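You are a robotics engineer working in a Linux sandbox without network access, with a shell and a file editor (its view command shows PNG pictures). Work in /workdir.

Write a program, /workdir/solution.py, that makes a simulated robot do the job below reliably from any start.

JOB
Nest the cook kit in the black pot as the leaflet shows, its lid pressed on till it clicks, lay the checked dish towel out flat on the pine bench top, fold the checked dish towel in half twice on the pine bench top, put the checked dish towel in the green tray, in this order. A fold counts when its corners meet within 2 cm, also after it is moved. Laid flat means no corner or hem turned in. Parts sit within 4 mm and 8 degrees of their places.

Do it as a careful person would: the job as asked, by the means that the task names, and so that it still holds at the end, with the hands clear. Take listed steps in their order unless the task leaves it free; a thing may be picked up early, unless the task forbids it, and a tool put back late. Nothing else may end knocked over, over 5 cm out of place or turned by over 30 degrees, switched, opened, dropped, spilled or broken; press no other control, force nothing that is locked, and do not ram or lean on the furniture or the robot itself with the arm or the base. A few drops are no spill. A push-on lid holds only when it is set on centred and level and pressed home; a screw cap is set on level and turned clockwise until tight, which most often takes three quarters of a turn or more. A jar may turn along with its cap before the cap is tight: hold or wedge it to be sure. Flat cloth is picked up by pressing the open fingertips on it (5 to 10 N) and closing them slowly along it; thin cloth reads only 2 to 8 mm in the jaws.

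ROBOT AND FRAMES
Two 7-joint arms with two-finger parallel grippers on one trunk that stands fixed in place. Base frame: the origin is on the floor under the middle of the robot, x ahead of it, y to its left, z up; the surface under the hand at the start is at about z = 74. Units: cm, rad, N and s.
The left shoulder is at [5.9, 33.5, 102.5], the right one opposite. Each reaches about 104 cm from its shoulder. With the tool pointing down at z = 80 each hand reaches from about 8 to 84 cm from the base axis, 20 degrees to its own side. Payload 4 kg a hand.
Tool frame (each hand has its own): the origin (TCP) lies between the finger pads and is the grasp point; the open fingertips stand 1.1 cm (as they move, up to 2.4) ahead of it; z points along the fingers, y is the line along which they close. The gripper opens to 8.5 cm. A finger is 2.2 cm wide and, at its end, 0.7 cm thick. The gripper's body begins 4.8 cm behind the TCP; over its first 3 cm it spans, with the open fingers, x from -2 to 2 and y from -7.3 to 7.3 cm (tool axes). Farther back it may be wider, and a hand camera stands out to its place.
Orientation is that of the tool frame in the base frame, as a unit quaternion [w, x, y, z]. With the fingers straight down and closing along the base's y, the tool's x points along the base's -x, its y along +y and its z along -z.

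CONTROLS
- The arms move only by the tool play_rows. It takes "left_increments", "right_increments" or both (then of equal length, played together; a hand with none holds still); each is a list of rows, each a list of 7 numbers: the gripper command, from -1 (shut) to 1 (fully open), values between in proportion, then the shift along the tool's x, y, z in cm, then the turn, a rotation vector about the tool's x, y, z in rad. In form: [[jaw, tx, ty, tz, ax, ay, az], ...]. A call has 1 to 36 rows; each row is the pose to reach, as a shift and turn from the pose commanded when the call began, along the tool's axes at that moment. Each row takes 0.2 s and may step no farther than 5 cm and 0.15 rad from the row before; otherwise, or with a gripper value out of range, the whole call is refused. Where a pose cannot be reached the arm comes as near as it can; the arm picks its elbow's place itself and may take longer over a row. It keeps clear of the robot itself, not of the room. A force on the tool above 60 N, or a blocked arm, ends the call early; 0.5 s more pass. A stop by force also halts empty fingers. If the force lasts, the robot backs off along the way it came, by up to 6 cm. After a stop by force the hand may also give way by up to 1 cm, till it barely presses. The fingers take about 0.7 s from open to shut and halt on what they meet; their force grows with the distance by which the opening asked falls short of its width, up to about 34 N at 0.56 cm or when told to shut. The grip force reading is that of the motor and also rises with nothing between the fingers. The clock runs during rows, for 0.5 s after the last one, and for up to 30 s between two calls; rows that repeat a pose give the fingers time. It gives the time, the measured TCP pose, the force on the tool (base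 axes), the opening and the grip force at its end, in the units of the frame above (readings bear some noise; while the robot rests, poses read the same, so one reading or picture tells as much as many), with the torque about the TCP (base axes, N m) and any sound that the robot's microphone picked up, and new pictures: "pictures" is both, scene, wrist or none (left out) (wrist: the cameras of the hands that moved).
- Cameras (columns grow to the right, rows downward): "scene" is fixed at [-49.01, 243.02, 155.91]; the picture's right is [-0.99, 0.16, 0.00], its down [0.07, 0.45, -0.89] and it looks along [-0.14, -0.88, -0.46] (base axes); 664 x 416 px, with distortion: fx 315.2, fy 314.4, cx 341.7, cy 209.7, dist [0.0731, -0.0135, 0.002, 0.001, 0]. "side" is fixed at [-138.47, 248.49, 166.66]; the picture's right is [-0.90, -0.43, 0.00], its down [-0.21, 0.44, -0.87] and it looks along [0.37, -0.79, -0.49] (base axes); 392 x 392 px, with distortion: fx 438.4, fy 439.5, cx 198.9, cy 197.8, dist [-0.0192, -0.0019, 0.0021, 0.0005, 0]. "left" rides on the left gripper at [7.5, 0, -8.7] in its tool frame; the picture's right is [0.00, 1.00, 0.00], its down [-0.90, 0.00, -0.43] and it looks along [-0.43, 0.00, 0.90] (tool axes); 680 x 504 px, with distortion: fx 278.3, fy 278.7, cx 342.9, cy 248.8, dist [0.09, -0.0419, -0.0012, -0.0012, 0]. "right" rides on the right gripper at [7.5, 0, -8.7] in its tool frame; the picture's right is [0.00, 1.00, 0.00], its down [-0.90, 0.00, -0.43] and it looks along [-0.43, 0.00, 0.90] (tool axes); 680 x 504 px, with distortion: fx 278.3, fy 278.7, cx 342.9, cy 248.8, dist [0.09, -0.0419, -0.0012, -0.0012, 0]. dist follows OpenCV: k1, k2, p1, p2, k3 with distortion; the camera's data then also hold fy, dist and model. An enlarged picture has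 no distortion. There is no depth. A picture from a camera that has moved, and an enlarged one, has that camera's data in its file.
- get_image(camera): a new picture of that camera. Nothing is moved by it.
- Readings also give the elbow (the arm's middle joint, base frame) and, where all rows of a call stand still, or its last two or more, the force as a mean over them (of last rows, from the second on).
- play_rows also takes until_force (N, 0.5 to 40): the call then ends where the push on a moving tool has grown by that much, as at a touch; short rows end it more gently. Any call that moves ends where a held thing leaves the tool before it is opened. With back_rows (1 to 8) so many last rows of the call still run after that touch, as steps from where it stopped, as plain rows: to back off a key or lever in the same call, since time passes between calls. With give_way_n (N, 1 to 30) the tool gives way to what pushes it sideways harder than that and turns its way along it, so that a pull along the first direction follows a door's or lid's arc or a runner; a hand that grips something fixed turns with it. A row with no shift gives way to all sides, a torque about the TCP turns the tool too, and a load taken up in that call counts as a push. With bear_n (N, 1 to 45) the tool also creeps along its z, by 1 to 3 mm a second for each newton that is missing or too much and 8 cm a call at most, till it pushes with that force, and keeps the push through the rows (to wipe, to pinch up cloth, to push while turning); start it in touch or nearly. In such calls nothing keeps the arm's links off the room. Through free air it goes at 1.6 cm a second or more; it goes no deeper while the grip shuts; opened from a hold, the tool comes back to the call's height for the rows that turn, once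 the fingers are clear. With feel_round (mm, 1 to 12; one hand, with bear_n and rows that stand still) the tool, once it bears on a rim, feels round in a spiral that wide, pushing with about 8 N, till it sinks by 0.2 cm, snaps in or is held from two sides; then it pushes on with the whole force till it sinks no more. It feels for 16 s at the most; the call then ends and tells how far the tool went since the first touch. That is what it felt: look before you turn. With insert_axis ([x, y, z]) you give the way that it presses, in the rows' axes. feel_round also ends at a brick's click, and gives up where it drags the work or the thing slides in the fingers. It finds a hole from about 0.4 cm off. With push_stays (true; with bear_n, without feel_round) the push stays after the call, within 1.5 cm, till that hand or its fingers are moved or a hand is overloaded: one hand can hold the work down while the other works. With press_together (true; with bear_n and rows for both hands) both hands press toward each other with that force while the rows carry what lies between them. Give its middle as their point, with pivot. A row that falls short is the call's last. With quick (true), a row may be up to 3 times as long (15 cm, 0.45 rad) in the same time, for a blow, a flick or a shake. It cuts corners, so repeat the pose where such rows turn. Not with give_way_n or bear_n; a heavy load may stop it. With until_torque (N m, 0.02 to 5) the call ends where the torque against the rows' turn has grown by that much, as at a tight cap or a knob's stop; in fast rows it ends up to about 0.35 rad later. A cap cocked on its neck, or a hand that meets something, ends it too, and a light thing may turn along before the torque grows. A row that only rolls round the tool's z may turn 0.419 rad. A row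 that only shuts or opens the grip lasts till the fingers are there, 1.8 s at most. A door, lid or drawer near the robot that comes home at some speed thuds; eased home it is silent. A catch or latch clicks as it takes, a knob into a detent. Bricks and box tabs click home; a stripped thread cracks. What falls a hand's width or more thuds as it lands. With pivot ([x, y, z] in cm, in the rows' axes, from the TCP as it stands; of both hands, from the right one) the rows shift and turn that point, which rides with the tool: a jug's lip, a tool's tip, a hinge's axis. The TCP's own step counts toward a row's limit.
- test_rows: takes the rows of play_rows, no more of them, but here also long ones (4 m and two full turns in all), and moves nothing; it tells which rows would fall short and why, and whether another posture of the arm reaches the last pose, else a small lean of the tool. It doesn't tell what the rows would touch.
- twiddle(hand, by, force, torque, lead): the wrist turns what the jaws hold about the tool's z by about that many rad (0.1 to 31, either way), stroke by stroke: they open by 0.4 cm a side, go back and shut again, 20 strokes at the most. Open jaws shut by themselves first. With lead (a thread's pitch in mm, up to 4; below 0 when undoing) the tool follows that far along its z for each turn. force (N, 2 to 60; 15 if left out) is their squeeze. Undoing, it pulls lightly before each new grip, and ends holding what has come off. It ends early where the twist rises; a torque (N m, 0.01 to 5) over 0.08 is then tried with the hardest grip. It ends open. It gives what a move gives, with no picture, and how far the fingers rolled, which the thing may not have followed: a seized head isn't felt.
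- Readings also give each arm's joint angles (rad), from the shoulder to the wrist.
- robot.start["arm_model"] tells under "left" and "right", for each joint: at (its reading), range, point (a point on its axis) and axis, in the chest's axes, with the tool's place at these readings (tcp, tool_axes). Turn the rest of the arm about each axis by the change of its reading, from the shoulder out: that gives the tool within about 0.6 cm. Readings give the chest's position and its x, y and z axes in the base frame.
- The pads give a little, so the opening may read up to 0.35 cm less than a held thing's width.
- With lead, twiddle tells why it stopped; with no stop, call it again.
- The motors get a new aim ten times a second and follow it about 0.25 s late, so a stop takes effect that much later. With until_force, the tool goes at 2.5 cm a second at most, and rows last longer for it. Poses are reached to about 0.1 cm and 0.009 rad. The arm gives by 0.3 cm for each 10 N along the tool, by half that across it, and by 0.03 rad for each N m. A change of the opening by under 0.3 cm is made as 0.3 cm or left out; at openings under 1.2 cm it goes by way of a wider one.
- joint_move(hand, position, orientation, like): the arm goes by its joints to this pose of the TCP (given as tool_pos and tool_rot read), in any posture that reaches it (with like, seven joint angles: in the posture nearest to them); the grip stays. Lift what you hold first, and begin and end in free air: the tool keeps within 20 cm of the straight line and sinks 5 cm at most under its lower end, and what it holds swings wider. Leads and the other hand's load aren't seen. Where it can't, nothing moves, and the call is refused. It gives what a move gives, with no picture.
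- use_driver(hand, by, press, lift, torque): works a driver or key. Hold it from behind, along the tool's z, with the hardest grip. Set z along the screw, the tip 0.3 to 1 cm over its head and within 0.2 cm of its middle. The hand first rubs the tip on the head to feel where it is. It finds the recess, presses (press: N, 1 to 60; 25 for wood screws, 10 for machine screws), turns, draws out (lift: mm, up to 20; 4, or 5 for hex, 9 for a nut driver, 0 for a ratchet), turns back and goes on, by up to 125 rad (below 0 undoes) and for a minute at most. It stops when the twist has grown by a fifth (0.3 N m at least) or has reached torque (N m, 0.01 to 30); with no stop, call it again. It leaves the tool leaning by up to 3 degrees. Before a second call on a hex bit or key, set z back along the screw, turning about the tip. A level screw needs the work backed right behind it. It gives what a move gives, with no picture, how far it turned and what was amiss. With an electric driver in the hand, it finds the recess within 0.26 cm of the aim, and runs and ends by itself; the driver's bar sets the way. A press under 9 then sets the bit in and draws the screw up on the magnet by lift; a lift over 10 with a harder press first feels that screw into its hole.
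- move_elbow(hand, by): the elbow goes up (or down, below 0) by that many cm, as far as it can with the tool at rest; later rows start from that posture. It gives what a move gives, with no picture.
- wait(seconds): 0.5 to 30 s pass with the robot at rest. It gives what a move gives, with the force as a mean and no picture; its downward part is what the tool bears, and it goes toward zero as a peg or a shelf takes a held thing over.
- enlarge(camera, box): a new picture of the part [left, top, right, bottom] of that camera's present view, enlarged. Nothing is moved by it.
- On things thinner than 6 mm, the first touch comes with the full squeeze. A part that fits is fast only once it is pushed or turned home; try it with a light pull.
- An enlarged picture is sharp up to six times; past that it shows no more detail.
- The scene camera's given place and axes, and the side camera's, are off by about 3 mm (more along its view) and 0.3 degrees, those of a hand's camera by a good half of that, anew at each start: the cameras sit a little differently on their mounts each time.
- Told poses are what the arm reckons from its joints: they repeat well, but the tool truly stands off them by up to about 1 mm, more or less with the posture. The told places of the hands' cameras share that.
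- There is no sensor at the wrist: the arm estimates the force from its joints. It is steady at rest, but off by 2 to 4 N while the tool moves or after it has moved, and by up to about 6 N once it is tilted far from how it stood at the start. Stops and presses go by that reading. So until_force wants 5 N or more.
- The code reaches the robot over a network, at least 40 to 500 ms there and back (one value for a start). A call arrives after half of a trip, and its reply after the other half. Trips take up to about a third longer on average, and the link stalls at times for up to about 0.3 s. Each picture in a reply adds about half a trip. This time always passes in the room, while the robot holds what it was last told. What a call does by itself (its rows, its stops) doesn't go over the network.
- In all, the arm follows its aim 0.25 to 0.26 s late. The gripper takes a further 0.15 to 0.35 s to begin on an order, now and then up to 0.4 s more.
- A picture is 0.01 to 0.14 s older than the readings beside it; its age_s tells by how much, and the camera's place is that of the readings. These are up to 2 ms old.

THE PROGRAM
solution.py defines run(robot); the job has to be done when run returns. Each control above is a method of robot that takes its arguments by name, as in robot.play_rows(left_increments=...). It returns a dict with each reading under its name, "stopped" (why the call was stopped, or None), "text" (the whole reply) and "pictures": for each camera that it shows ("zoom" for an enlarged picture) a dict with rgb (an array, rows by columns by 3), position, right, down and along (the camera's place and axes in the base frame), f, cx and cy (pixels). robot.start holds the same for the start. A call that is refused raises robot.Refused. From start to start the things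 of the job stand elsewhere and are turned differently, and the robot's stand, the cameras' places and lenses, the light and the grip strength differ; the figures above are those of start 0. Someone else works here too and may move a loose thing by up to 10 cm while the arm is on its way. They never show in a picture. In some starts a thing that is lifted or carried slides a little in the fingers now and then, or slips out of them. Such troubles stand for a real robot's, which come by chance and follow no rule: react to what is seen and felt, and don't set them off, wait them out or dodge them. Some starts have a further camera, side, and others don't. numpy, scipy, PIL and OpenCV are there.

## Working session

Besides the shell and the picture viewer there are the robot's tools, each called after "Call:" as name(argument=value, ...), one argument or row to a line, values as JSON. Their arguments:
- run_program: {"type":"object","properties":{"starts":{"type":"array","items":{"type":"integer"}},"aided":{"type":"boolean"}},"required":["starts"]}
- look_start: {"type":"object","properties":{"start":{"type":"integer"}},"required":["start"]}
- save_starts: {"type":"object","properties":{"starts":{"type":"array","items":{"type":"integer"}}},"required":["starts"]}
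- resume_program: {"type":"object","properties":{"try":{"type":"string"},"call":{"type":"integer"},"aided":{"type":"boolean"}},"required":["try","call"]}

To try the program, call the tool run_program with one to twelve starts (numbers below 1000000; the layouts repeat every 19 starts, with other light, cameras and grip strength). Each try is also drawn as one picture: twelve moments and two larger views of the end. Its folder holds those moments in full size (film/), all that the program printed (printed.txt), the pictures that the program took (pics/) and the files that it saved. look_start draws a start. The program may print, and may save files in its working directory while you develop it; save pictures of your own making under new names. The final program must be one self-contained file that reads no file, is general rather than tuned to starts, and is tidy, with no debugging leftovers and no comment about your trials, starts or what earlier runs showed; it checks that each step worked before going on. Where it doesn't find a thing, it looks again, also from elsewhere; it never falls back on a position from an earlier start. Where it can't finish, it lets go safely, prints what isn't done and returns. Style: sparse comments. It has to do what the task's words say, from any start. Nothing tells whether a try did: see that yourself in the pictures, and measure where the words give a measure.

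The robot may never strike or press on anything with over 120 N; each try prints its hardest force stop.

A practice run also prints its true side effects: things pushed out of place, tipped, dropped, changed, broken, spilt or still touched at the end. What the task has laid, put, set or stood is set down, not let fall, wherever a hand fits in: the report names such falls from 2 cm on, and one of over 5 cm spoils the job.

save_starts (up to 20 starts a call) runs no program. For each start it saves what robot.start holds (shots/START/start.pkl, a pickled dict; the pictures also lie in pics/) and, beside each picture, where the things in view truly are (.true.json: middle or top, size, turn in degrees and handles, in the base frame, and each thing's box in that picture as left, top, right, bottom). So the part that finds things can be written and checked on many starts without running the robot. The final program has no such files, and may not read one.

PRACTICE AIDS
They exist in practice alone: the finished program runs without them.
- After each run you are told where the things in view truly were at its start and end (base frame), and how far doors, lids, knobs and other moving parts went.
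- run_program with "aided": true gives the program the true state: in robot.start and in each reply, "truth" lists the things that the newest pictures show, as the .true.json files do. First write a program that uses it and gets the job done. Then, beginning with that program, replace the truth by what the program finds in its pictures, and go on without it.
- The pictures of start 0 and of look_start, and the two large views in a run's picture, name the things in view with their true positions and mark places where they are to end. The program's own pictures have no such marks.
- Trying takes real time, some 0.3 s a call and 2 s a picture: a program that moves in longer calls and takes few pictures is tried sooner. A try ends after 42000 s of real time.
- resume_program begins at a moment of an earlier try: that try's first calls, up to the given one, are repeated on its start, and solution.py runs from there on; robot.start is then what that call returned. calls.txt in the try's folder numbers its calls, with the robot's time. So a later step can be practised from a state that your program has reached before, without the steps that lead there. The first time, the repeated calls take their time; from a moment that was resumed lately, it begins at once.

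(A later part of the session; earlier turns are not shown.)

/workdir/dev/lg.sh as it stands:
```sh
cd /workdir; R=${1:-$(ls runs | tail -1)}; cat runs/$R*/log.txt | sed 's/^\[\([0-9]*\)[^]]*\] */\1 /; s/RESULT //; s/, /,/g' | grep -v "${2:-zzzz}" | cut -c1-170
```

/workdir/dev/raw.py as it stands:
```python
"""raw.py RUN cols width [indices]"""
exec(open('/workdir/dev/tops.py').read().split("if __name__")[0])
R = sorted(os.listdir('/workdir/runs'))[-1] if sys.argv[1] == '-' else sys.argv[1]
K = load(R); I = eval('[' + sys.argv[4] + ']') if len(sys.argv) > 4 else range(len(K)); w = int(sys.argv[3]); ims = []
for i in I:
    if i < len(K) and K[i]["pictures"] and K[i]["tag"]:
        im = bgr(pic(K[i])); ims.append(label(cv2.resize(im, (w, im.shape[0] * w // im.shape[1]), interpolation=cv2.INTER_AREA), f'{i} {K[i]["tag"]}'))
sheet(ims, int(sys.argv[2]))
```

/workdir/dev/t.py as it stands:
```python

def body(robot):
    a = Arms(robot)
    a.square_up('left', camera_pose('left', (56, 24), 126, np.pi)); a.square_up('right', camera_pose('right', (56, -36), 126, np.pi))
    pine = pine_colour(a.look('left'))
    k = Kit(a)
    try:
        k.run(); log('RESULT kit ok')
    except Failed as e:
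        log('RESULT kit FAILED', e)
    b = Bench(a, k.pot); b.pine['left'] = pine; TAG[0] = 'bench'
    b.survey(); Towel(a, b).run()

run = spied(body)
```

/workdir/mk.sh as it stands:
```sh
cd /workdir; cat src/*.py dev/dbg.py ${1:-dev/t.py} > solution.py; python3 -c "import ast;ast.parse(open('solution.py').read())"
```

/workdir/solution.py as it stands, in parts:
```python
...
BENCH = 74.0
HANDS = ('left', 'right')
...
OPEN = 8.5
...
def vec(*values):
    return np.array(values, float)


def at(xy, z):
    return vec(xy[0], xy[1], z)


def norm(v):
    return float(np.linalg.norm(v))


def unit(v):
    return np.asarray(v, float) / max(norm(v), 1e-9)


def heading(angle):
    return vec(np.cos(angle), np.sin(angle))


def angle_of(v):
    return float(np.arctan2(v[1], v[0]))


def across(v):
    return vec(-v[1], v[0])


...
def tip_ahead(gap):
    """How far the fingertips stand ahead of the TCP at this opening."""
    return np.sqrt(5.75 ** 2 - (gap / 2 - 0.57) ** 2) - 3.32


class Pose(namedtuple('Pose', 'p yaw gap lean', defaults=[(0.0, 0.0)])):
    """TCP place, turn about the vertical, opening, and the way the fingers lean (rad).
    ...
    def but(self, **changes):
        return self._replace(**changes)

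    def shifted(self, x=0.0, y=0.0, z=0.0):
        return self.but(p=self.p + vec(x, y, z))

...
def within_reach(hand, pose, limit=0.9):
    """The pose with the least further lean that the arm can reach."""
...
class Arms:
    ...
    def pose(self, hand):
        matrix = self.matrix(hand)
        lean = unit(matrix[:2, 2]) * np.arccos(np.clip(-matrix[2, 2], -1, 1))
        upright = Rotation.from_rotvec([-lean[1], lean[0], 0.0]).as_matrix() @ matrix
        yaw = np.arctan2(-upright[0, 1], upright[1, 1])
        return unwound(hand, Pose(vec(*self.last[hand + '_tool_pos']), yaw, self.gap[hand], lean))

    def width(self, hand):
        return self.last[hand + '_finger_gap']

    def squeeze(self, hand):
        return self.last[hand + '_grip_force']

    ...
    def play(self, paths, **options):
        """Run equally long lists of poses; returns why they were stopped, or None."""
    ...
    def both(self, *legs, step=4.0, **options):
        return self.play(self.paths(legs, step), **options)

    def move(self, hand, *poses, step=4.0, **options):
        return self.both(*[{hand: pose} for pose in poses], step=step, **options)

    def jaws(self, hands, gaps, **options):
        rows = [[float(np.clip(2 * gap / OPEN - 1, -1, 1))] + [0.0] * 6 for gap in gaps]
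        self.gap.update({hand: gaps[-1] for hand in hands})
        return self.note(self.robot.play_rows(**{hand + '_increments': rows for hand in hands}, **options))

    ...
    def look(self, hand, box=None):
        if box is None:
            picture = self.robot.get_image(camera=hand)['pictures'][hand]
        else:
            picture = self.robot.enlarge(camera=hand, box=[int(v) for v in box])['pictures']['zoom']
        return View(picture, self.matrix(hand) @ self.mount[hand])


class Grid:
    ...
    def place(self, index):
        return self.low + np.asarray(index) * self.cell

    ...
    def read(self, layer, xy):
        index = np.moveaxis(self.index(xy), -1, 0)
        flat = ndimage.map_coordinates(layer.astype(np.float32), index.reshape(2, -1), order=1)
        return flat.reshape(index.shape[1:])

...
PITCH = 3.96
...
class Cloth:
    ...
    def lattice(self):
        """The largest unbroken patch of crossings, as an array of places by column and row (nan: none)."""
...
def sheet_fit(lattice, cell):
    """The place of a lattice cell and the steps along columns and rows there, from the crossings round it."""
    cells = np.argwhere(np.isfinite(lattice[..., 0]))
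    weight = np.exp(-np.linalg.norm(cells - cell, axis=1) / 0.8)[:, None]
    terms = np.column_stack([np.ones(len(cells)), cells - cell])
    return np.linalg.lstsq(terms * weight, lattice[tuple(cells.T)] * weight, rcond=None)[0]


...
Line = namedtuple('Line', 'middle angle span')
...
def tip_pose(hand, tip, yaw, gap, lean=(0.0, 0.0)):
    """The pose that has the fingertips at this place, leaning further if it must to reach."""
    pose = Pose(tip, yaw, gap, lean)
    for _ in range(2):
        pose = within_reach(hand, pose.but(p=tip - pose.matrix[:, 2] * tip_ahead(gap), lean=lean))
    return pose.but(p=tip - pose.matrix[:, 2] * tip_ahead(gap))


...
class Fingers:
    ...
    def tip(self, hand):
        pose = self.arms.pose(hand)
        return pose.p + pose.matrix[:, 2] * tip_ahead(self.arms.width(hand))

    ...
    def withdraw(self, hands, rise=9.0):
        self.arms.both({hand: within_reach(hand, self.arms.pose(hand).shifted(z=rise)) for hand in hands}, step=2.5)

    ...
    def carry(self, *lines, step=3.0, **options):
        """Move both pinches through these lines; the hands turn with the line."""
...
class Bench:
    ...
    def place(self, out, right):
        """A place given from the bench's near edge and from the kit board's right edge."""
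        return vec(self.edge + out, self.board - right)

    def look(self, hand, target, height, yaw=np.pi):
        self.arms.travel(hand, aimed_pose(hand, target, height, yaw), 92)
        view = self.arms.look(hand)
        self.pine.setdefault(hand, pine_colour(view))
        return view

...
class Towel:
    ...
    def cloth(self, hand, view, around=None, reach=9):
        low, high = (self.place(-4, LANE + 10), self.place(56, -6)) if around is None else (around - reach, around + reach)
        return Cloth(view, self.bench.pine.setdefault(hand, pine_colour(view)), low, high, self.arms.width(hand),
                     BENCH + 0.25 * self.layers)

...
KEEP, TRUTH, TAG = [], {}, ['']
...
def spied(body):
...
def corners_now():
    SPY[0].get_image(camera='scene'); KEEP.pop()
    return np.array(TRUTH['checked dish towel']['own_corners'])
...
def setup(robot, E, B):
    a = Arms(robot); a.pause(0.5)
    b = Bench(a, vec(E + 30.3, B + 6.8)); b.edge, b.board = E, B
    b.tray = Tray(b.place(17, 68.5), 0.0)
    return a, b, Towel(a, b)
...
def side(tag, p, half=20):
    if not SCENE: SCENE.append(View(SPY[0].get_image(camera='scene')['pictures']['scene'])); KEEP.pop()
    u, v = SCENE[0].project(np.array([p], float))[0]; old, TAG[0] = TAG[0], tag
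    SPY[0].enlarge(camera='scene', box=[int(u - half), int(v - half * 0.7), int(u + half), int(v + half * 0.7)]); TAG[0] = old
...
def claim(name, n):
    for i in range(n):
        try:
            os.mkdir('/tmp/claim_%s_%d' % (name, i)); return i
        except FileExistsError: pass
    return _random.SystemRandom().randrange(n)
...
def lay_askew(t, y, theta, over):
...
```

```bash
cd /workdir && python - <<'EOF'
s=open('dev/t_v1.py').read()
head=s.split('def lay_askew')[0]
open('dev/t_v2.py','w').write(head+'''def lay_askew(t, theta, over):
    a, f, E = t.arms, t.fingers, t.bench.edge; here = f.line()
    end = vec(E - over + 17.8 * np.sin(theta) + 20.3 * np.cos(theta), min(t.bench.board - 22, -14)); on = heading(theta)
    def line(back, z, turn=1.0): return Line(at(end - on * back, z), np.pi / 2 + theta * turn, here.span)
    back = (end[0] - E + 3) / on[0]
    f.carry(line(back, here.middle[2] - 7, 0.0), line(7, BENCH + 4), line(1, BENCH + 1.5), line(0, BENCH + 0.8), step=1.5)
    a.jaws(['right'], [2.0] * 2)
    a.move('right', a.pose('right').shifted(*on * 2.6), step=0.7)
    f.withdraw(['right'])
def body(robot):
    V = dict(H=10, lean=0.8, lean2=0.7, gap=5.5, depth=1.5, below=2.0, zend=1.6, zl=1.4, theta=0.2, over=3.2, short=0.0, spin=2.9); V.update(VARIANTS[claim(NAME, len(VARIANTS))]); print(V)
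    a, b, t = setup(robot, *EB); f = t.fingers; t.layers = 2; a.gap.update(left=0.0, right=0.0); E = EB[0]
    lay_askew(t, V['theta'], V['over'])
    TAG[0] = 'state'; cloth = t.cloth('right', b.look('right', t.place(10, 27), 112)); lattice = cloth.lattice(); print(lattice.shape)
    if lattice[4, -1, 0] < lattice[4, 0, 0]: lattice = lattice[:, ::-1]
    if lattice[0, 2, 1] < lattice[-1, 2, 1]: lattice = lattice[::-1]
    C0 = corners_now(); print(np.round(C0 - vec(E, 0, 74), 1).tolist())
    def snap(tag, hands=('right',), box=(200, 150, 480, 360)):
        TAG[0] = tag
        for h in hands: a.look(h, box)
        print(tag, np.round(corners_now() - vec(*C0[np.argmin(C0[:, 1]), :2], 74), 1).tolist(), np.round([a.width(h) for h in HANDS], 2), np.round([a.squeeze(h) for h in HANDS]))
    spot = lambda c, r: sheet_fit(lattice, (c, r))[0]
    corner = spot(-0.5, -0.5); way = unit(spot(8.5, -0.5) - corner); on = across(way); yaw = angle_of(on) + np.pi
    print('corner', corner - vec(E, 0), way)
    inset = (E - 1.55 - corner[0] - way[0] * V['depth']) / on[0]; hem = corner + on * inset; print('inset', inset)
    def scoop(depth, z, gap, lean=V['lean']):
        p = Pose(vec(0, 0, 0), yaw, gap, way * lean); M = p.matrix; up = M[:, 1] * np.sign(M[2, 1])
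        return p.but(p=at(hem + way * depth, BENCH + z) + up * gap / 2 - M[:, 2] * tip_ahead(gap))
    g = V['gap']
    print(a.move('right', scoop(0, 14, g, 0.3), scoop(-2, 4, g), step=3.0), np.round(a.pose('right').p - scoop(-2, 4, g).p, 1), np.round(a.pose('right').lean, 2), a.last['right_elbow'], a.last['right_joint angles']); snap('above')
    print(a.move('right', scoop(-1.5, -V['below'], g), step=0.8, until_force=7)); snap('before'); side('before', at(hem, 76), 25)
    print(a.move('right', scoop(V['depth'], -V['below'], g), step=0.6, until_force=7)); snap('in')
    a.play({'right': [scoop(V['depth'] + 0.3 * k, -V['below'] + (V['below'] + 1.0) * k, g * (1 - k)) for k in np.linspace(0, 1, 8)[1:]] + [scoop(V['depth'] + 0.3, 1.0, 0)] * 4}); snap('shut')
    starts = {h: f.tip(h) for h in HANDS}; yaw_l = a.pose('left').yaw
    p0, dc, dr = sheet_fit(lattice, (0, 4.5)); cell = np.linalg.solve(np.array([dc, dr]).T, starts['left'][:2] - p0) + (0, 4.5); print('left cell', cell)
    ends = {'right': spot(8.5, -0.5 + inset / PITCH) - way * (V['depth'] + 0.3 + V['short']), 'left': spot(8 - cell[0], cell[1])}
    def leg(s, z, lean, spin):
        out = {}
        for h in HANDS:
            L = norm(ends[h] - starts[h][:2]); w = unit(ends[h] - starts[h][:2]); tip = at(starts[h][:2] + w * (s if s >= 0 else L + s), BENCH + z)
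            out[h] = tip_pose(h, tip, yaw, 0.0, way * lean) if h == 'right' else tip_pose(h, tip + vec(0, 0, V['zl'] - V['zend']), yaw_l + spin * V['spin'], 0.0)
        return out
    H = V['H']
    print(a.both(leg(3, 7, 0.5, 0.1), leg(H - 2, H, 0.2, 0.3), leg(15, H, 0.0, 0.5), step=1.5)); snap('top', HANDS); side('top', at(spot(4, 2), 80), 40)
    print(a.both(leg(-H + 2, H - 2, -0.3, 0.75), leg(-2, V['zend'] + 2, -V['lean2'], 0.95), leg(-0.01, V['zend'], -V['lean2'], 1.0), step=1.0)); snap('down', HANDS); print(a.last['left_joint angles'], a.last['right_joint angles'], a.pose('left').lean)
    here = a.pose('right'); M = here.matrix; up = M[:, 1] * np.sign(M[2, 1])
    a.play({'right': [here.but(p=here.p + up * n / 2 - M[:, 2] * (tip_ahead(n) - tip_ahead(0)), gap=n) for n in (1.0, 2.0, 2.0, 2.0)]})
    a.move('right', a.pose('right').shifted(*way * 3.0), step=0.7); snap('open')
    a.jaws(['left'], [2.0] * 2); a.move('left', a.pose('left').shifted(*on * 2.6), step=0.7); snap('open', ('left',))
    f.withdraw(HANDS)
    a.move('left', within_reach('left', Pose(at(t.place(24, 10), 104), 2.4, OPEN)))
    TAG[0] = 'end'; t.layers = 4; t.look(ends['right'] + vec(8, 7), 106); a.look('right', (170, 0, 510, 252)); C = corners_now(); print('end max %.1f' % max(norm(p - q) for p in C for q in C), np.round(C - C.mean(0), 1).tolist())
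NAME, EB = 'vb', (21.75, 2.0)
VARIANTS = [dict()]
run = spied(body)
''')
EOF
sh mk.sh dev/t_v2.py; python -c "import ast;ast.parse(open('solution.py').read())"
```

```text
(no output)
```

Call:
resume_program(
  try="072_start120",
  call=222,
  aided=true,
)

```text
start 120: the program ran to its end; ended at 546 s after 48 calls; force stops 0; side effects: camp tray was pushed out of place; picture: runs/101_start120/film.png
truly, at the start (base frame, cm): windscreen ring middle [52.2, 21.5, 77.7], turned -166.0 degrees; brass dish middle [29.2, 27.1, 75.9], turned 143.0 degrees; purple can stove middle [41.5, 24.5, 77.2], turned -90.0 degrees; orange flame cover middle [41.3, 7.5, 76.7], turned -90.0 degrees; white fuel measure middle [40.5, 16.2, 75.7], turned -90.0 degrees; billy lid middle [31.3, 10.0, 76.3], turned -90.0 degrees; checked dish towel middle [52.2, -15.7, 76.6], its own corners [[53.8, -29.5, 74.1], [48.5, -17.7, 74.1], [58.5, -6.3, 74.1], [48.2, -20.0, 77.8]], 16% lying open; pine bench top top [61.5, -20.5, 74.0], turned 90.0 degrees; camp tray top [43.7, -54.5, 74.4], turned -82.0 degrees; black billy pot middle [52.3, 8.8, 78.8], turned -90.0 degrees; cook kit board middle [42.5, 16.0, 75.0], turned -90.0 degrees; green tray middle [43.7, -54.5, 75.5], turned -82.0 degrees; cook kit leaflet middle [88.7, -26.8, 87.3], turned -91.0 degrees
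truly, at the end (base frame, cm): billy lid middle [52.6, 8.7, 83.4], turned -90.0 degrees; checked dish towel middle [35.7, -31.8, 74.5], its own corners [[25.0, -40.3, 74.1], [27.8, -41.4, 74.4], [27.2, -42.0, 74.1], [24.9, -39.7, 74.2]], 26% lying open; pine bench top top [61.5, -20.5, 74.0], turned 90.0 degrees; camp tray top [38.7, -66.5, 74.4], turned -90.0 degrees; cook kit board middle [42.5, 16.0, 75.0], turned -90.0 degrees; black billy pot middle [52.6, 8.7, 78.8], turned -90.0 degrees; green tray middle [38.7, -66.5, 75.5], turned -90.0 degrees
{'H': 10, 'lean': 0.8, 'lean2': 0.7, 'gap': 5.5, 'depth': 1.5, 'below': 2.0, 'zend': 1.6, 'zl': 1.4, 'theta': 0.2, 'over': 3.2, 'short': 0.0, 'spin': 2.9}
(9, 5, 2)
[[4.1, -41.3, 0.1], [-2.4, -6.4, -0.8], [-2.9, -6.0, -0.5], [3.9, -40.7, 0.2]]
corner [-3.02180275 -5.99984689] [ 0.18970296 -0.98184153]
inset 1.2092056363169303
None [0.1 0.2 0.1] [ 0.14 -0.78] [20.91, -2.2, 127.0] [1.138, 0.955, -0.407, 1.599, 0.494, 1.492, -1.597]
above [[0.0, 0.0, 0.1], [-6.5, 34.9, -0.8], [-7.0, 35.3, -0.5], [-0.3, 0.6, 0.2]] [0.24 5.53] [31.  0.]
None
before [[0.0, 0.0, 0.1], [-6.5, 34.9, -0.8], [-7.0, 35.3, -0.5], [-0.3, 0.6, 0.2]] [0.24 5.53] [31.  0.]
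None
in [[0.0, 0.0, 0.1], [-6.5, 34.9, -0.8], [-7.0, 35.1, -0.5], [-0.3, 0.6, 0.2]] [0.24 5.53] [30.  0.]
shut [[-0.5, 0.4, 0.1], [-6.5, 34.7, 2.2], [-7.0, 35.0, 2.6], [-0.8, 1.0, 0.2]] [0.24 0.24] [31. 31.]
left cell [-0.02566141  4.60334498]
None
top [[-0.7, 1.0, 0.1], [-3.4, 18.9, 11.7], [-3.8, 18.8, 12.1], [-1.0, 1.6, 0.2]] [0.24 0.24] [31. 30.]
None
down [[-0.8, 1.0, 0.1], [-0.1, 1.5, 3.1], [-0.4, 1.2, 3.2], [-1.0, 1.6, 0.2]] [0.24 0.24] [31. 30.]
[1.129, 1.319, 0.419, 0.421, -0.424, 1.232, -2.482] [-1.112, 0.845, -0.389, 2.142, -0.134, 0.787, 1.072] [ 0.10519486 -0.17392069]
open [[-0.9, 1.0, 0.1], [0.3, 0.4, 0.4], [0.0, -0.2, 0.2], [-1.1, 1.6, 0.2]] [0.24 1.96] [31.  0.]
open [[-0.8, 1.0, 0.1], [2.4, -0.1, 0.4], [1.5, -0.7, 0.1], [-1.0, 1.6, 0.2]] [2.03 1.96] [0. 0.]
end max 3.4 [[-1.2, 0.5, -0.1], [1.6, -0.6, 0.2], [1.0, -1.2, -0.1], [-1.3, 1.1, 0.0]]
```

```bash
cd /workdir; python dev/raw.py - 4 400; sh dev/lg.sh
```

```text
46 end towel 25,-40,0.1 28,-41,0.4 27,-42,0.1 25,-40,0.2 0.26 top 2.4 sides 0.6 3.0 0.9 3.3
```

View /workdir/v/o.png

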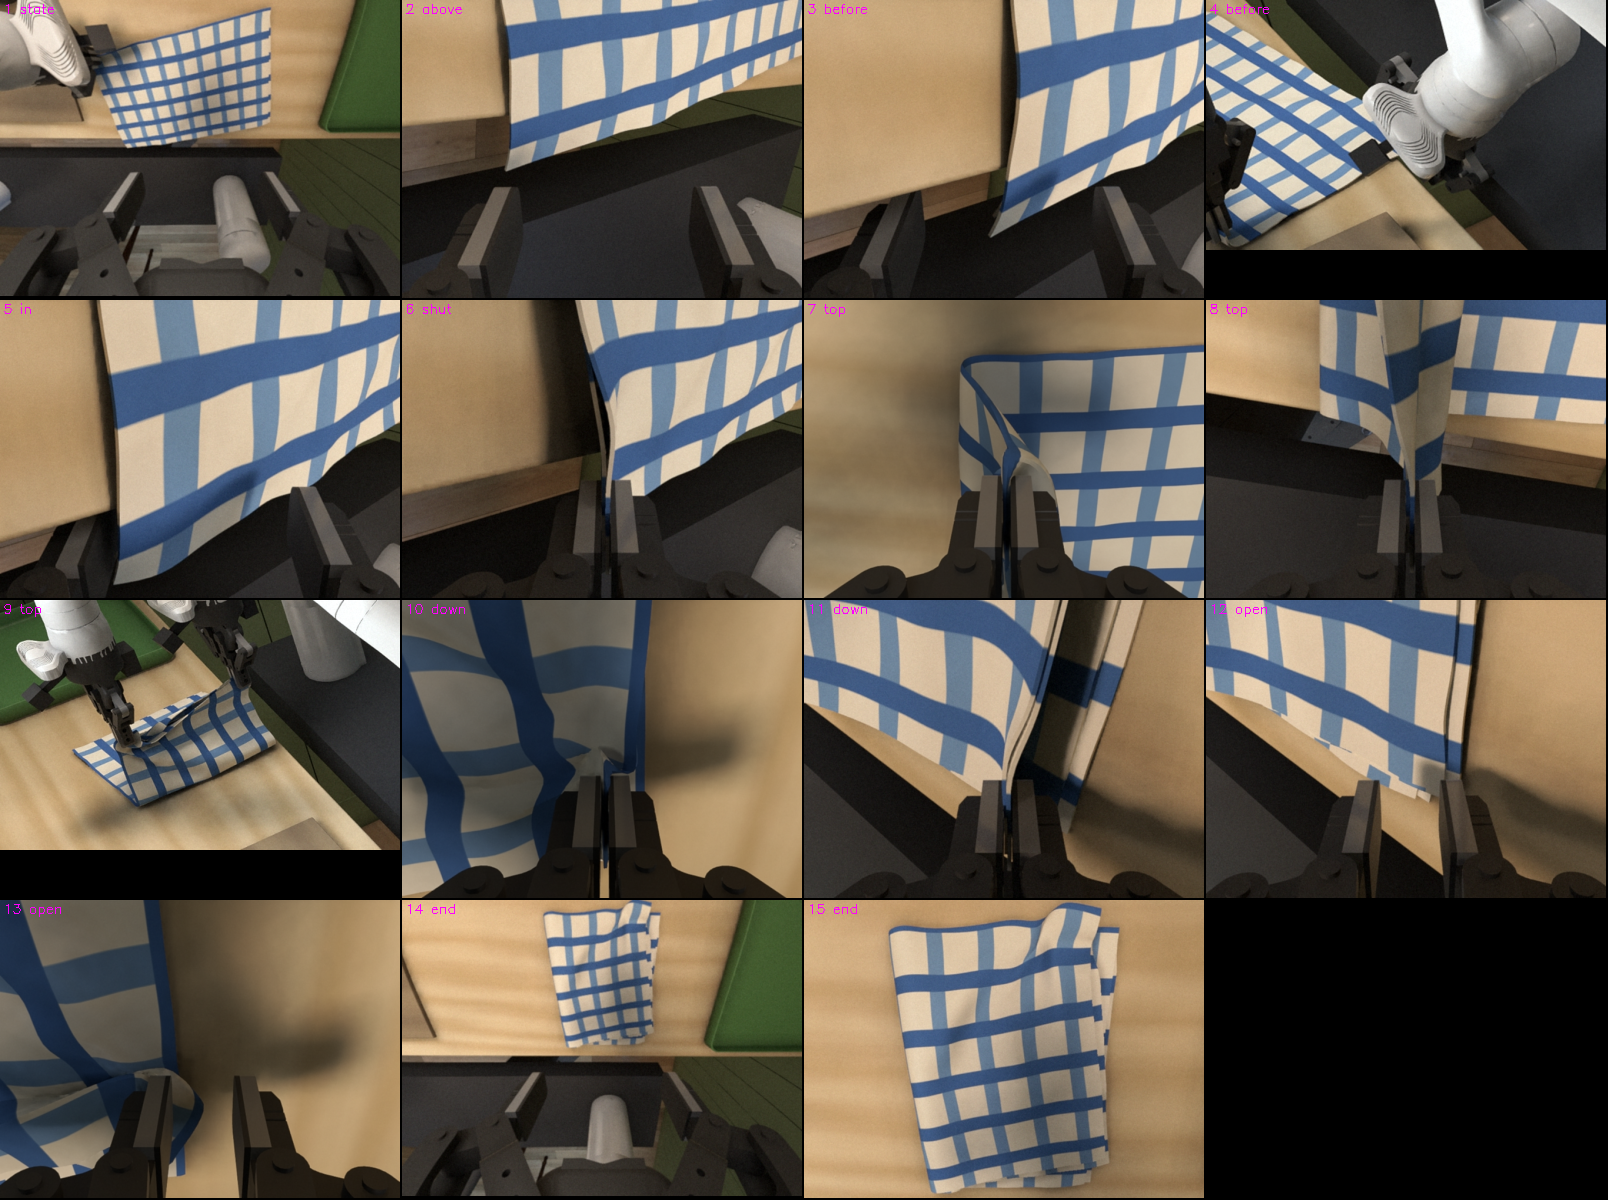

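```bash
cd /workdir && for d in runs/072_*; do echo $d; grep -h "RESULT fold1\|pick gap1\|RESULT quartered\|pick stow\|RESULT final" $d/log.txt | sed 's/^\[[^]]*\] RESULT //; s/, /,/g' | cut -c1-110 | tr '\n' '|'; grep -h "pinched l" $d/log.txt | tail -1; done; cat dev/t_s4.py dev/t_s5.py dev/t_s6.py | cut -c1-220
```

```text
runs/072_start112
pick gap1 4.00|fold1 bottom-top L [-0.7,1.5,-1.3] R [0.1,-0.3,-0.5]|quartered max 3.8 [[0.6,0.8,0.2],[1.1,0.5,-0.2],[-1.7,-2.0,0.2],[0.1,0.7,-0.1]] at [37.2,3.6,0.3] top 3.2|pick stow [6.6,5.9,10.0]|final max 4.2 [[0.4,0.9,0.0],[1.3,0.4,-0.2],[-2.1,-2.1,0.2],[0.3,0.8,-0.2]] at [37.2,-30.3,0.7] top 3.5|[390 828s p69]   pinched l 0.68/28 r 1.04/37
runs/072_start113
pick gap1 4.00|fold1 bottom-top L [0.0,0.0,-0.4] R [0.4,-0.6,-0.9]|quartered max 1.9 [[0.2,0.2,-0.3],[-0.8,-0.3,-0.0],[-0.3,-0.0,0.9],[1.0,0.2,-0.5]] at [33.7,6.4,0.5] top 3.1|pick stow [6.5,3.6,9.0]|final max 1.6 [[-0.1,0.3,-0.3],[0.1,-0.3,-0.1],[-0.3,-0.4,0.8],[0.3,0.4,-0.5]] at [35.4,-35.9,1.0] top 4.0|[404 880s p75]   pinched l 0.73/22 r 0.77/32
runs/072_start114
pick gap1 4.00|fold1 bottom-top L [-0.1,-0.7,-0.5] R [0.5,-0.8,-0.4]|quartered max 2.9 [[1.4,0.5,-0.3],[0.9,0.9,0.5],[-1.2,-0.3,0.1],[-1.0,-1.2,-0.3]] at [31.1,-1.5,0.4] top 2.5|pick stow [6.5,3.6,9.0]|final max 6.6 [[4.3,-1.5,-0.2],[-0.4,1.1,0.4],[-2.0,0.4,0.0],[-1.8,-0.1,-0.2]] at [34.3,-45.6,0.7] top 3.0|[326 724s p62]   pinched l 1.15/19 r 1.15/18
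runs/072_start115
pick gap1 4.00|fold1 bottom-top L [0.3,-0.6,-0.5] R [-0.3,-1.2,-0.8]|quartered max 2.9 [[1.1,0.8,-0.4],[1.0,0.3,1.1],[-1.1,0.1,-0.1],[-1.0,-1.1,-0.5]] at [37.8,2.5,0.6] top 2.3|pick stow [6.5,3.6,9.0]|final max 4.7 [[1.7,2.2,-0.5],[0.8,-1.2,1.0],[-1.3,-1.4,0.0],[-1.0,0.5,-0.6]] at [40.0,-31.3,1.1] top 3.4|[356 712s p70]   pinched l 1.12/27 r 1.03/28
runs/072_start116
pick gap1 4.00|fold1 bottom-top L [0.1,-0.4,-0.1] R [-0.1,-0.5,-0.1]|quartered max 4.6 [[-2.5,-1.7,-0.0],[0.9,0.6,0.0],[1.3,0.9,-0.2],[0.5,0.3,0.2]] at [41.8,3.8,0.2] top 2.1|pick stow [6.6,5.9,10.0]|final max 4.6 [[-2.3,-1.7,-0.0],[1.0,0.7,0.2],[1.4,1.1,-0.1],[-0.0,-0.1,-0.0]] at [42.0,-38.6,0.6] top 3.1|[357 728s p70]   pinched l 0.72/16 r 0.60/24
runs/072_start117
pick gap1 4.00|fold1 bottom-top L [0.2,-0.8,-0.5] R [0.4,-0.7,-0.6]|quartered max 4.1 [[-2.6,-0.8,-0.0],[0.7,-0.7,-0.0],[1.4,0.1,-0.3],[0.5,1.3,0.4]] at [32.1,4.0,0.4] top 1.9|pick stow [6.6,5.9,10.0]|final max 3.9 [[-2.6,-0.4,-0.1],[0.7,-0.5,0.0],[1.3,0.0,-0.4],[0.6,0.9,0.4]] at [34.7,-31.9,0.9] top 2.3|[335 681s p65]   pinched l 1.04/23 r 0.67/17
runs/072_start118
pick gap1 4.00|fold1 bottom-top L [0.1,0.0,-0.2] R [0.6,-0.4,-0.4]|quartered max 3.3 [[0.2,1.2,0.2],[1.0,0.1,-0.0],[0.7,-0.2,0.1],[-2.0,-1.2,-0.2]] at [37.8,-3.4,0.3] top 1.8|pick stow [6.6,5.9,10.0]|final max 3.9 [[-0.5,1.2,0.3],[1.4,0.3,-0.2],[1.0,0.4,0.0],[-1.9,-1.8,-0.2]] at [40.9,-46.1,0.7] top 3.0|[315 610s p63]   pinched l 1.19/29 r 0.59/16
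runs/072_start119
pick gap1 4.00|fold1 bottom-top L [0.3,0.1,-0.5] R [0.2,-0.2,-0.1]|quartered max 4.2 [[-1.0,0.6,0.1],[2.6,-1.4,0.1],[-0.5,0.0,-0.1],[-1.0,0.6,-0.1]] at [34.2,4.2,0.2] top 3.9|pick stow [6.5,3.6,9.0]|final max 3.0 [[-0.7,0.7,0.4],[1.9,-0.7,-0.1],[-0.5,-0.2,-0.2],[-0.8,0.3,-0.2]] at [31.8,-40.6,1.2] top 3.2|[319 679s p63]   pinched l 0.71/18 r 0.71/36
runs/072_start120
pick gap1 4.80|fold1 bottom-top L [0.4,-0.2,-0.1] R [0.1,-0.7,-0.1]|quartered max 4.4 [[-2.5,-1.4,-0.1],[0.7,0.2,0.0],[1.2,0.9,-0.1],[0.7,0.3,0.1]] at [31.6,-2.1,0.2] top 1.9|pick stow [6.5,3.6,9.0]|final max 4.6 [[-2.1,-2.0,-0.1],[0.7,0.4,0.0],[1.1,1.3,-0.1],[0.4,0.4,0.1]] at [35.0,-46.8,0.6] top 3.2|[278 601s p59]   pinched l 1.12/22 r 0.88/24
runs/072_start121
pick gap1 4.80|fold1 bottom-top L [0.1,-0.1,-0.2] R [0.7,-0.5,-1.2]|quartered max 4.0 [[0.8,2.0,0.5],[1.1,-0.6,-0.2],[-0.6,-1.7,-0.2],[-1.2,0.2,-0.2]] at [36.0,-2.0,0.3] top 2.0|pick stow [6.6,5.9,10.0]|final max 4.2 [[0.6,2.0,0.9],[1.1,-0.6,-0.3],[-0.7,-1.8,-0.3],[-0.9,0.3,-0.3]] at [39.3,-47.1,0.8] top 2.6|[321 642s p63]   pinched l 0.65/26 r 0.72/16
runs/072_start122
pick gap1 4.00|fold1 bottom-top L [0.3,-0.1,-0.9] R [0.3,-0.4,-0.1]|quartered max 1.6 [[-0.5,-0.3,0.2],[0.2,-0.1,-0.0],[0.8,0.4,-0.5],[-0.3,-0.2,0.4]] at [33.0,5.6,0.5] top 2.1|pick stow [6.6,5.9,10.0]|final max 2.0 [[-0.4,-0.0,0.2],[-0.4,-0.1,-0.2],[1.1,0.7,-0.2],[-0.5,-0.4,0.3]] at [34.8,-24.0,0.7] top 2.7|[346 681s p65]   pinched l 0.59/39 r 0.53/39
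runs/072_start123
pick gap1 4.80|fold1 bottom-top L [0.1,0.0,-0.2] R [0.1,-0.8,-0.9]|quartered max 4.9 [[-2.5,-2.0,-0.4],[0.6,0.8,-0.1],[1.3,1.2,-0.4],[0.7,0.0,0.8]] at [32.1,2.0,0.5] top 1.9|pick stow [6.5,3.6,9.0]|final max 5.1 [[-2.8,-1.8,-0.5],[1.0,1.1,0.1],[1.3,1.4,-0.5],[0.4,-0.8,0.8]] at [36.4,-40.2,1.0] top 3.9|[290 584s p60]   pinched l 0.99/33 r 0.53/39

def snap(a, tag): TAG[0] = tag; quad(tag); a.look('right')
def body(robot):
    a, b, t = setup(robot, 21.75, 2.0); f = t.fingers; t.layers = 4; E = 21.75; gap = 6.6
    quad('start'); p = vec(41, -23.2 + 3.6)
    pose = pinch_pose('right', p, -np.pi, gap, [], 0, 0)
    a.travel('right', pose.shifted(z=6), 90); f.press({'right': pose}, 6); f.stroke(['right'], 0.0, 6, 10); a.move('right', a.pose('right').shifted(z=0.4))
    log('RESULT grip', a.width('right'), a.squeeze('right')); snap(a, 'pinched')
    for tag, way in (('before rim', ((-34, 1.0), (-46, 7.2))), ('over', ((-56, 7.2), (-62, 4.5))), ('in', ((-70, 2.5), (-73.5, 1.3)))):
        a.move('right', *[tip_pose('right', vec(39, yy, BENCH + z), -np.pi, 0.0) for yy, z in way], step=1.2); snap(a, tag)
    a.jaws(['right'], [0.0] * 4, bear_n=3); f.stroke(['right'], gap, 3, 8, vec(0, 1)); snap(a, 'spread'); f.withdraw(['right'])
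    TAG[0] = 'stowed'; t.look(b.tray.centre, 108); quad('stowed')
run = spied(body)

END = 0.8
Fingers.holding = lambda self, hand: True
def soft(self, poses, press, anchor):
    a = self.arms; self.press(poses, press); self.stroke(HANDS, END, press, 10); quad('closed'); grip(a)
    a.both({h: a.pose(h).shifted(z=0.4) for h in HANDS}); grip(a); return list(HANDS)
Fingers.pinch = soft
def grip(a): log('RESULT   grip', [a.width(h) for h in HANDS], [a.squeeze(h) for h in HANDS])
def body(robot):
    a, b, t = setup(robot, 21.75, 2.0); f = t.fingers; t.layers = 2; E = 21.75; a.mount['left'][:] = (-0.35, 0.02, 0); a.mount['right'][:] = (-0.02, 0.04, 0)
    cloth = t.cloth('right', a.look('right')); lattice = cloth.lattice()
    if lattice[4, -1, 0] < lattice[4, 0, 0]: lattice = lattice[:, ::-1]
    t.take_crease(cloth, [sheet_fit(lattice, (4, row))[0] for row in (0.05, 4.45)], 6.5)
    here = f.line(); end = E + 23.8; y = -12.5; high = BENCH + 19.8
    def line(x, z): return Line(vec(x, y, z), np.pi / 2, here.span)
    f.carry(here._replace(middle=at(here.middle, high)), line(E + 12, high), step=2.5)
    for i in range(3):
        f.carry(line(E - 3, high), step=2.5); a.pause(0.8); quad('hang'); grip(a)
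        f.carry(line(E - 3, high - 7), line(end - 7, BENCH + 4), line(end - 1, BENCH + 1.5), line(end, BENCH + 0.8), line(end - 0.6, BENCH + 0.6), step=1.5); quad('laid'); a.pause(1)
        held = {h: a.pose(h) for h in HANDS}
        a.jaws(HANDS, [1.5, 2.5, 2.5]); a.both({h: a.pose(h).shifted(z=8) for h in HANDS}, step=1.0); a.pause(3); quad('free')
        TAG[0] = 'free'; a.look('left', (190, 120, 490, 330))
        def at_gap(h, g): return held[h].but(gap=g, p=held[h].p + vec((g - END) / 2 - 0.5, 0, 0.3 + tip_ahead(g) - tip_ahead(END)))
        a.both({h: at_gap(h, 5.5).shifted(z=7) for h in HANDS}); a.both({h: at_gap(h, 5.5) for h in HANDS}, step=1.0)
        a.play({h: [at_gap(h, g) for g in (4.8, 4.1, 3.4, 2.7, 2, 1.3, END, END, END)] for h in HANDS})
        grip(a); quad('regripped'); TAG[0] = 'regrip'; a.look('left', (250, 235, 435, 375))
        f.carry(line(end - 8, high), step=2.0)
run = spied(body)

def body(robot):
    a, b, t = setup(robot, 21.75, 2.0); f = t.fingers; t.layers = 4; H = ['right']
    for gap, press, inset in ((6.6, 10, 8.9), (7.6, 10, 8.9), (6.6, 10, 11.9)):
        C0 = corners_now(); quad('start'); p = vec(np.median(C0[:, 0]) + inset, np.median(C0[:, 1]) - 10.6)
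        pose = pinch_pose('right', p, -np.pi / 2, gap, [], 0, 0)
        a.travel('right', pose.shifted(z=6), 84); f.press({'right': pose}, press); f.stroke(H, 0.0, press, 12); a.move('right', a.pose('right').shifted(z=0.4))
        log('RESULT grip', gap, press, a.width('right'), a.squeeze('right'), corners_now()[:, 0] - C0[:, 0]); quad('pinched'); TAG[0] = 'pinched'; a.look('right')
        if a.squeeze('right') < 15 or a.width('right') > 0.9: a.jaws(H, [a.width('right') + 0.4, 0, 0]); log('again', a.width('right'), a.squeeze('right'))
        low = a.pose('right'); a.move('right', low.shifted(z=3), step=1); quad('up3'); a.move('right', low.shifted(z=8), step=1); a.pause(1); quad('up8'); TAG[0] = 'up'; a.look('right'); side('up', at(p, 80))
        a.move('right', low, step=1); quad('down')
        a.jaws(H, [0.0] * 4, bear_n=4); f.stroke(H, min(gap + 1.2, 8.4), 4, 10); f.withdraw(H, 14); quad('spread'); TAG[0] = 'spread'; a.look('right')
run = spied(body)
```

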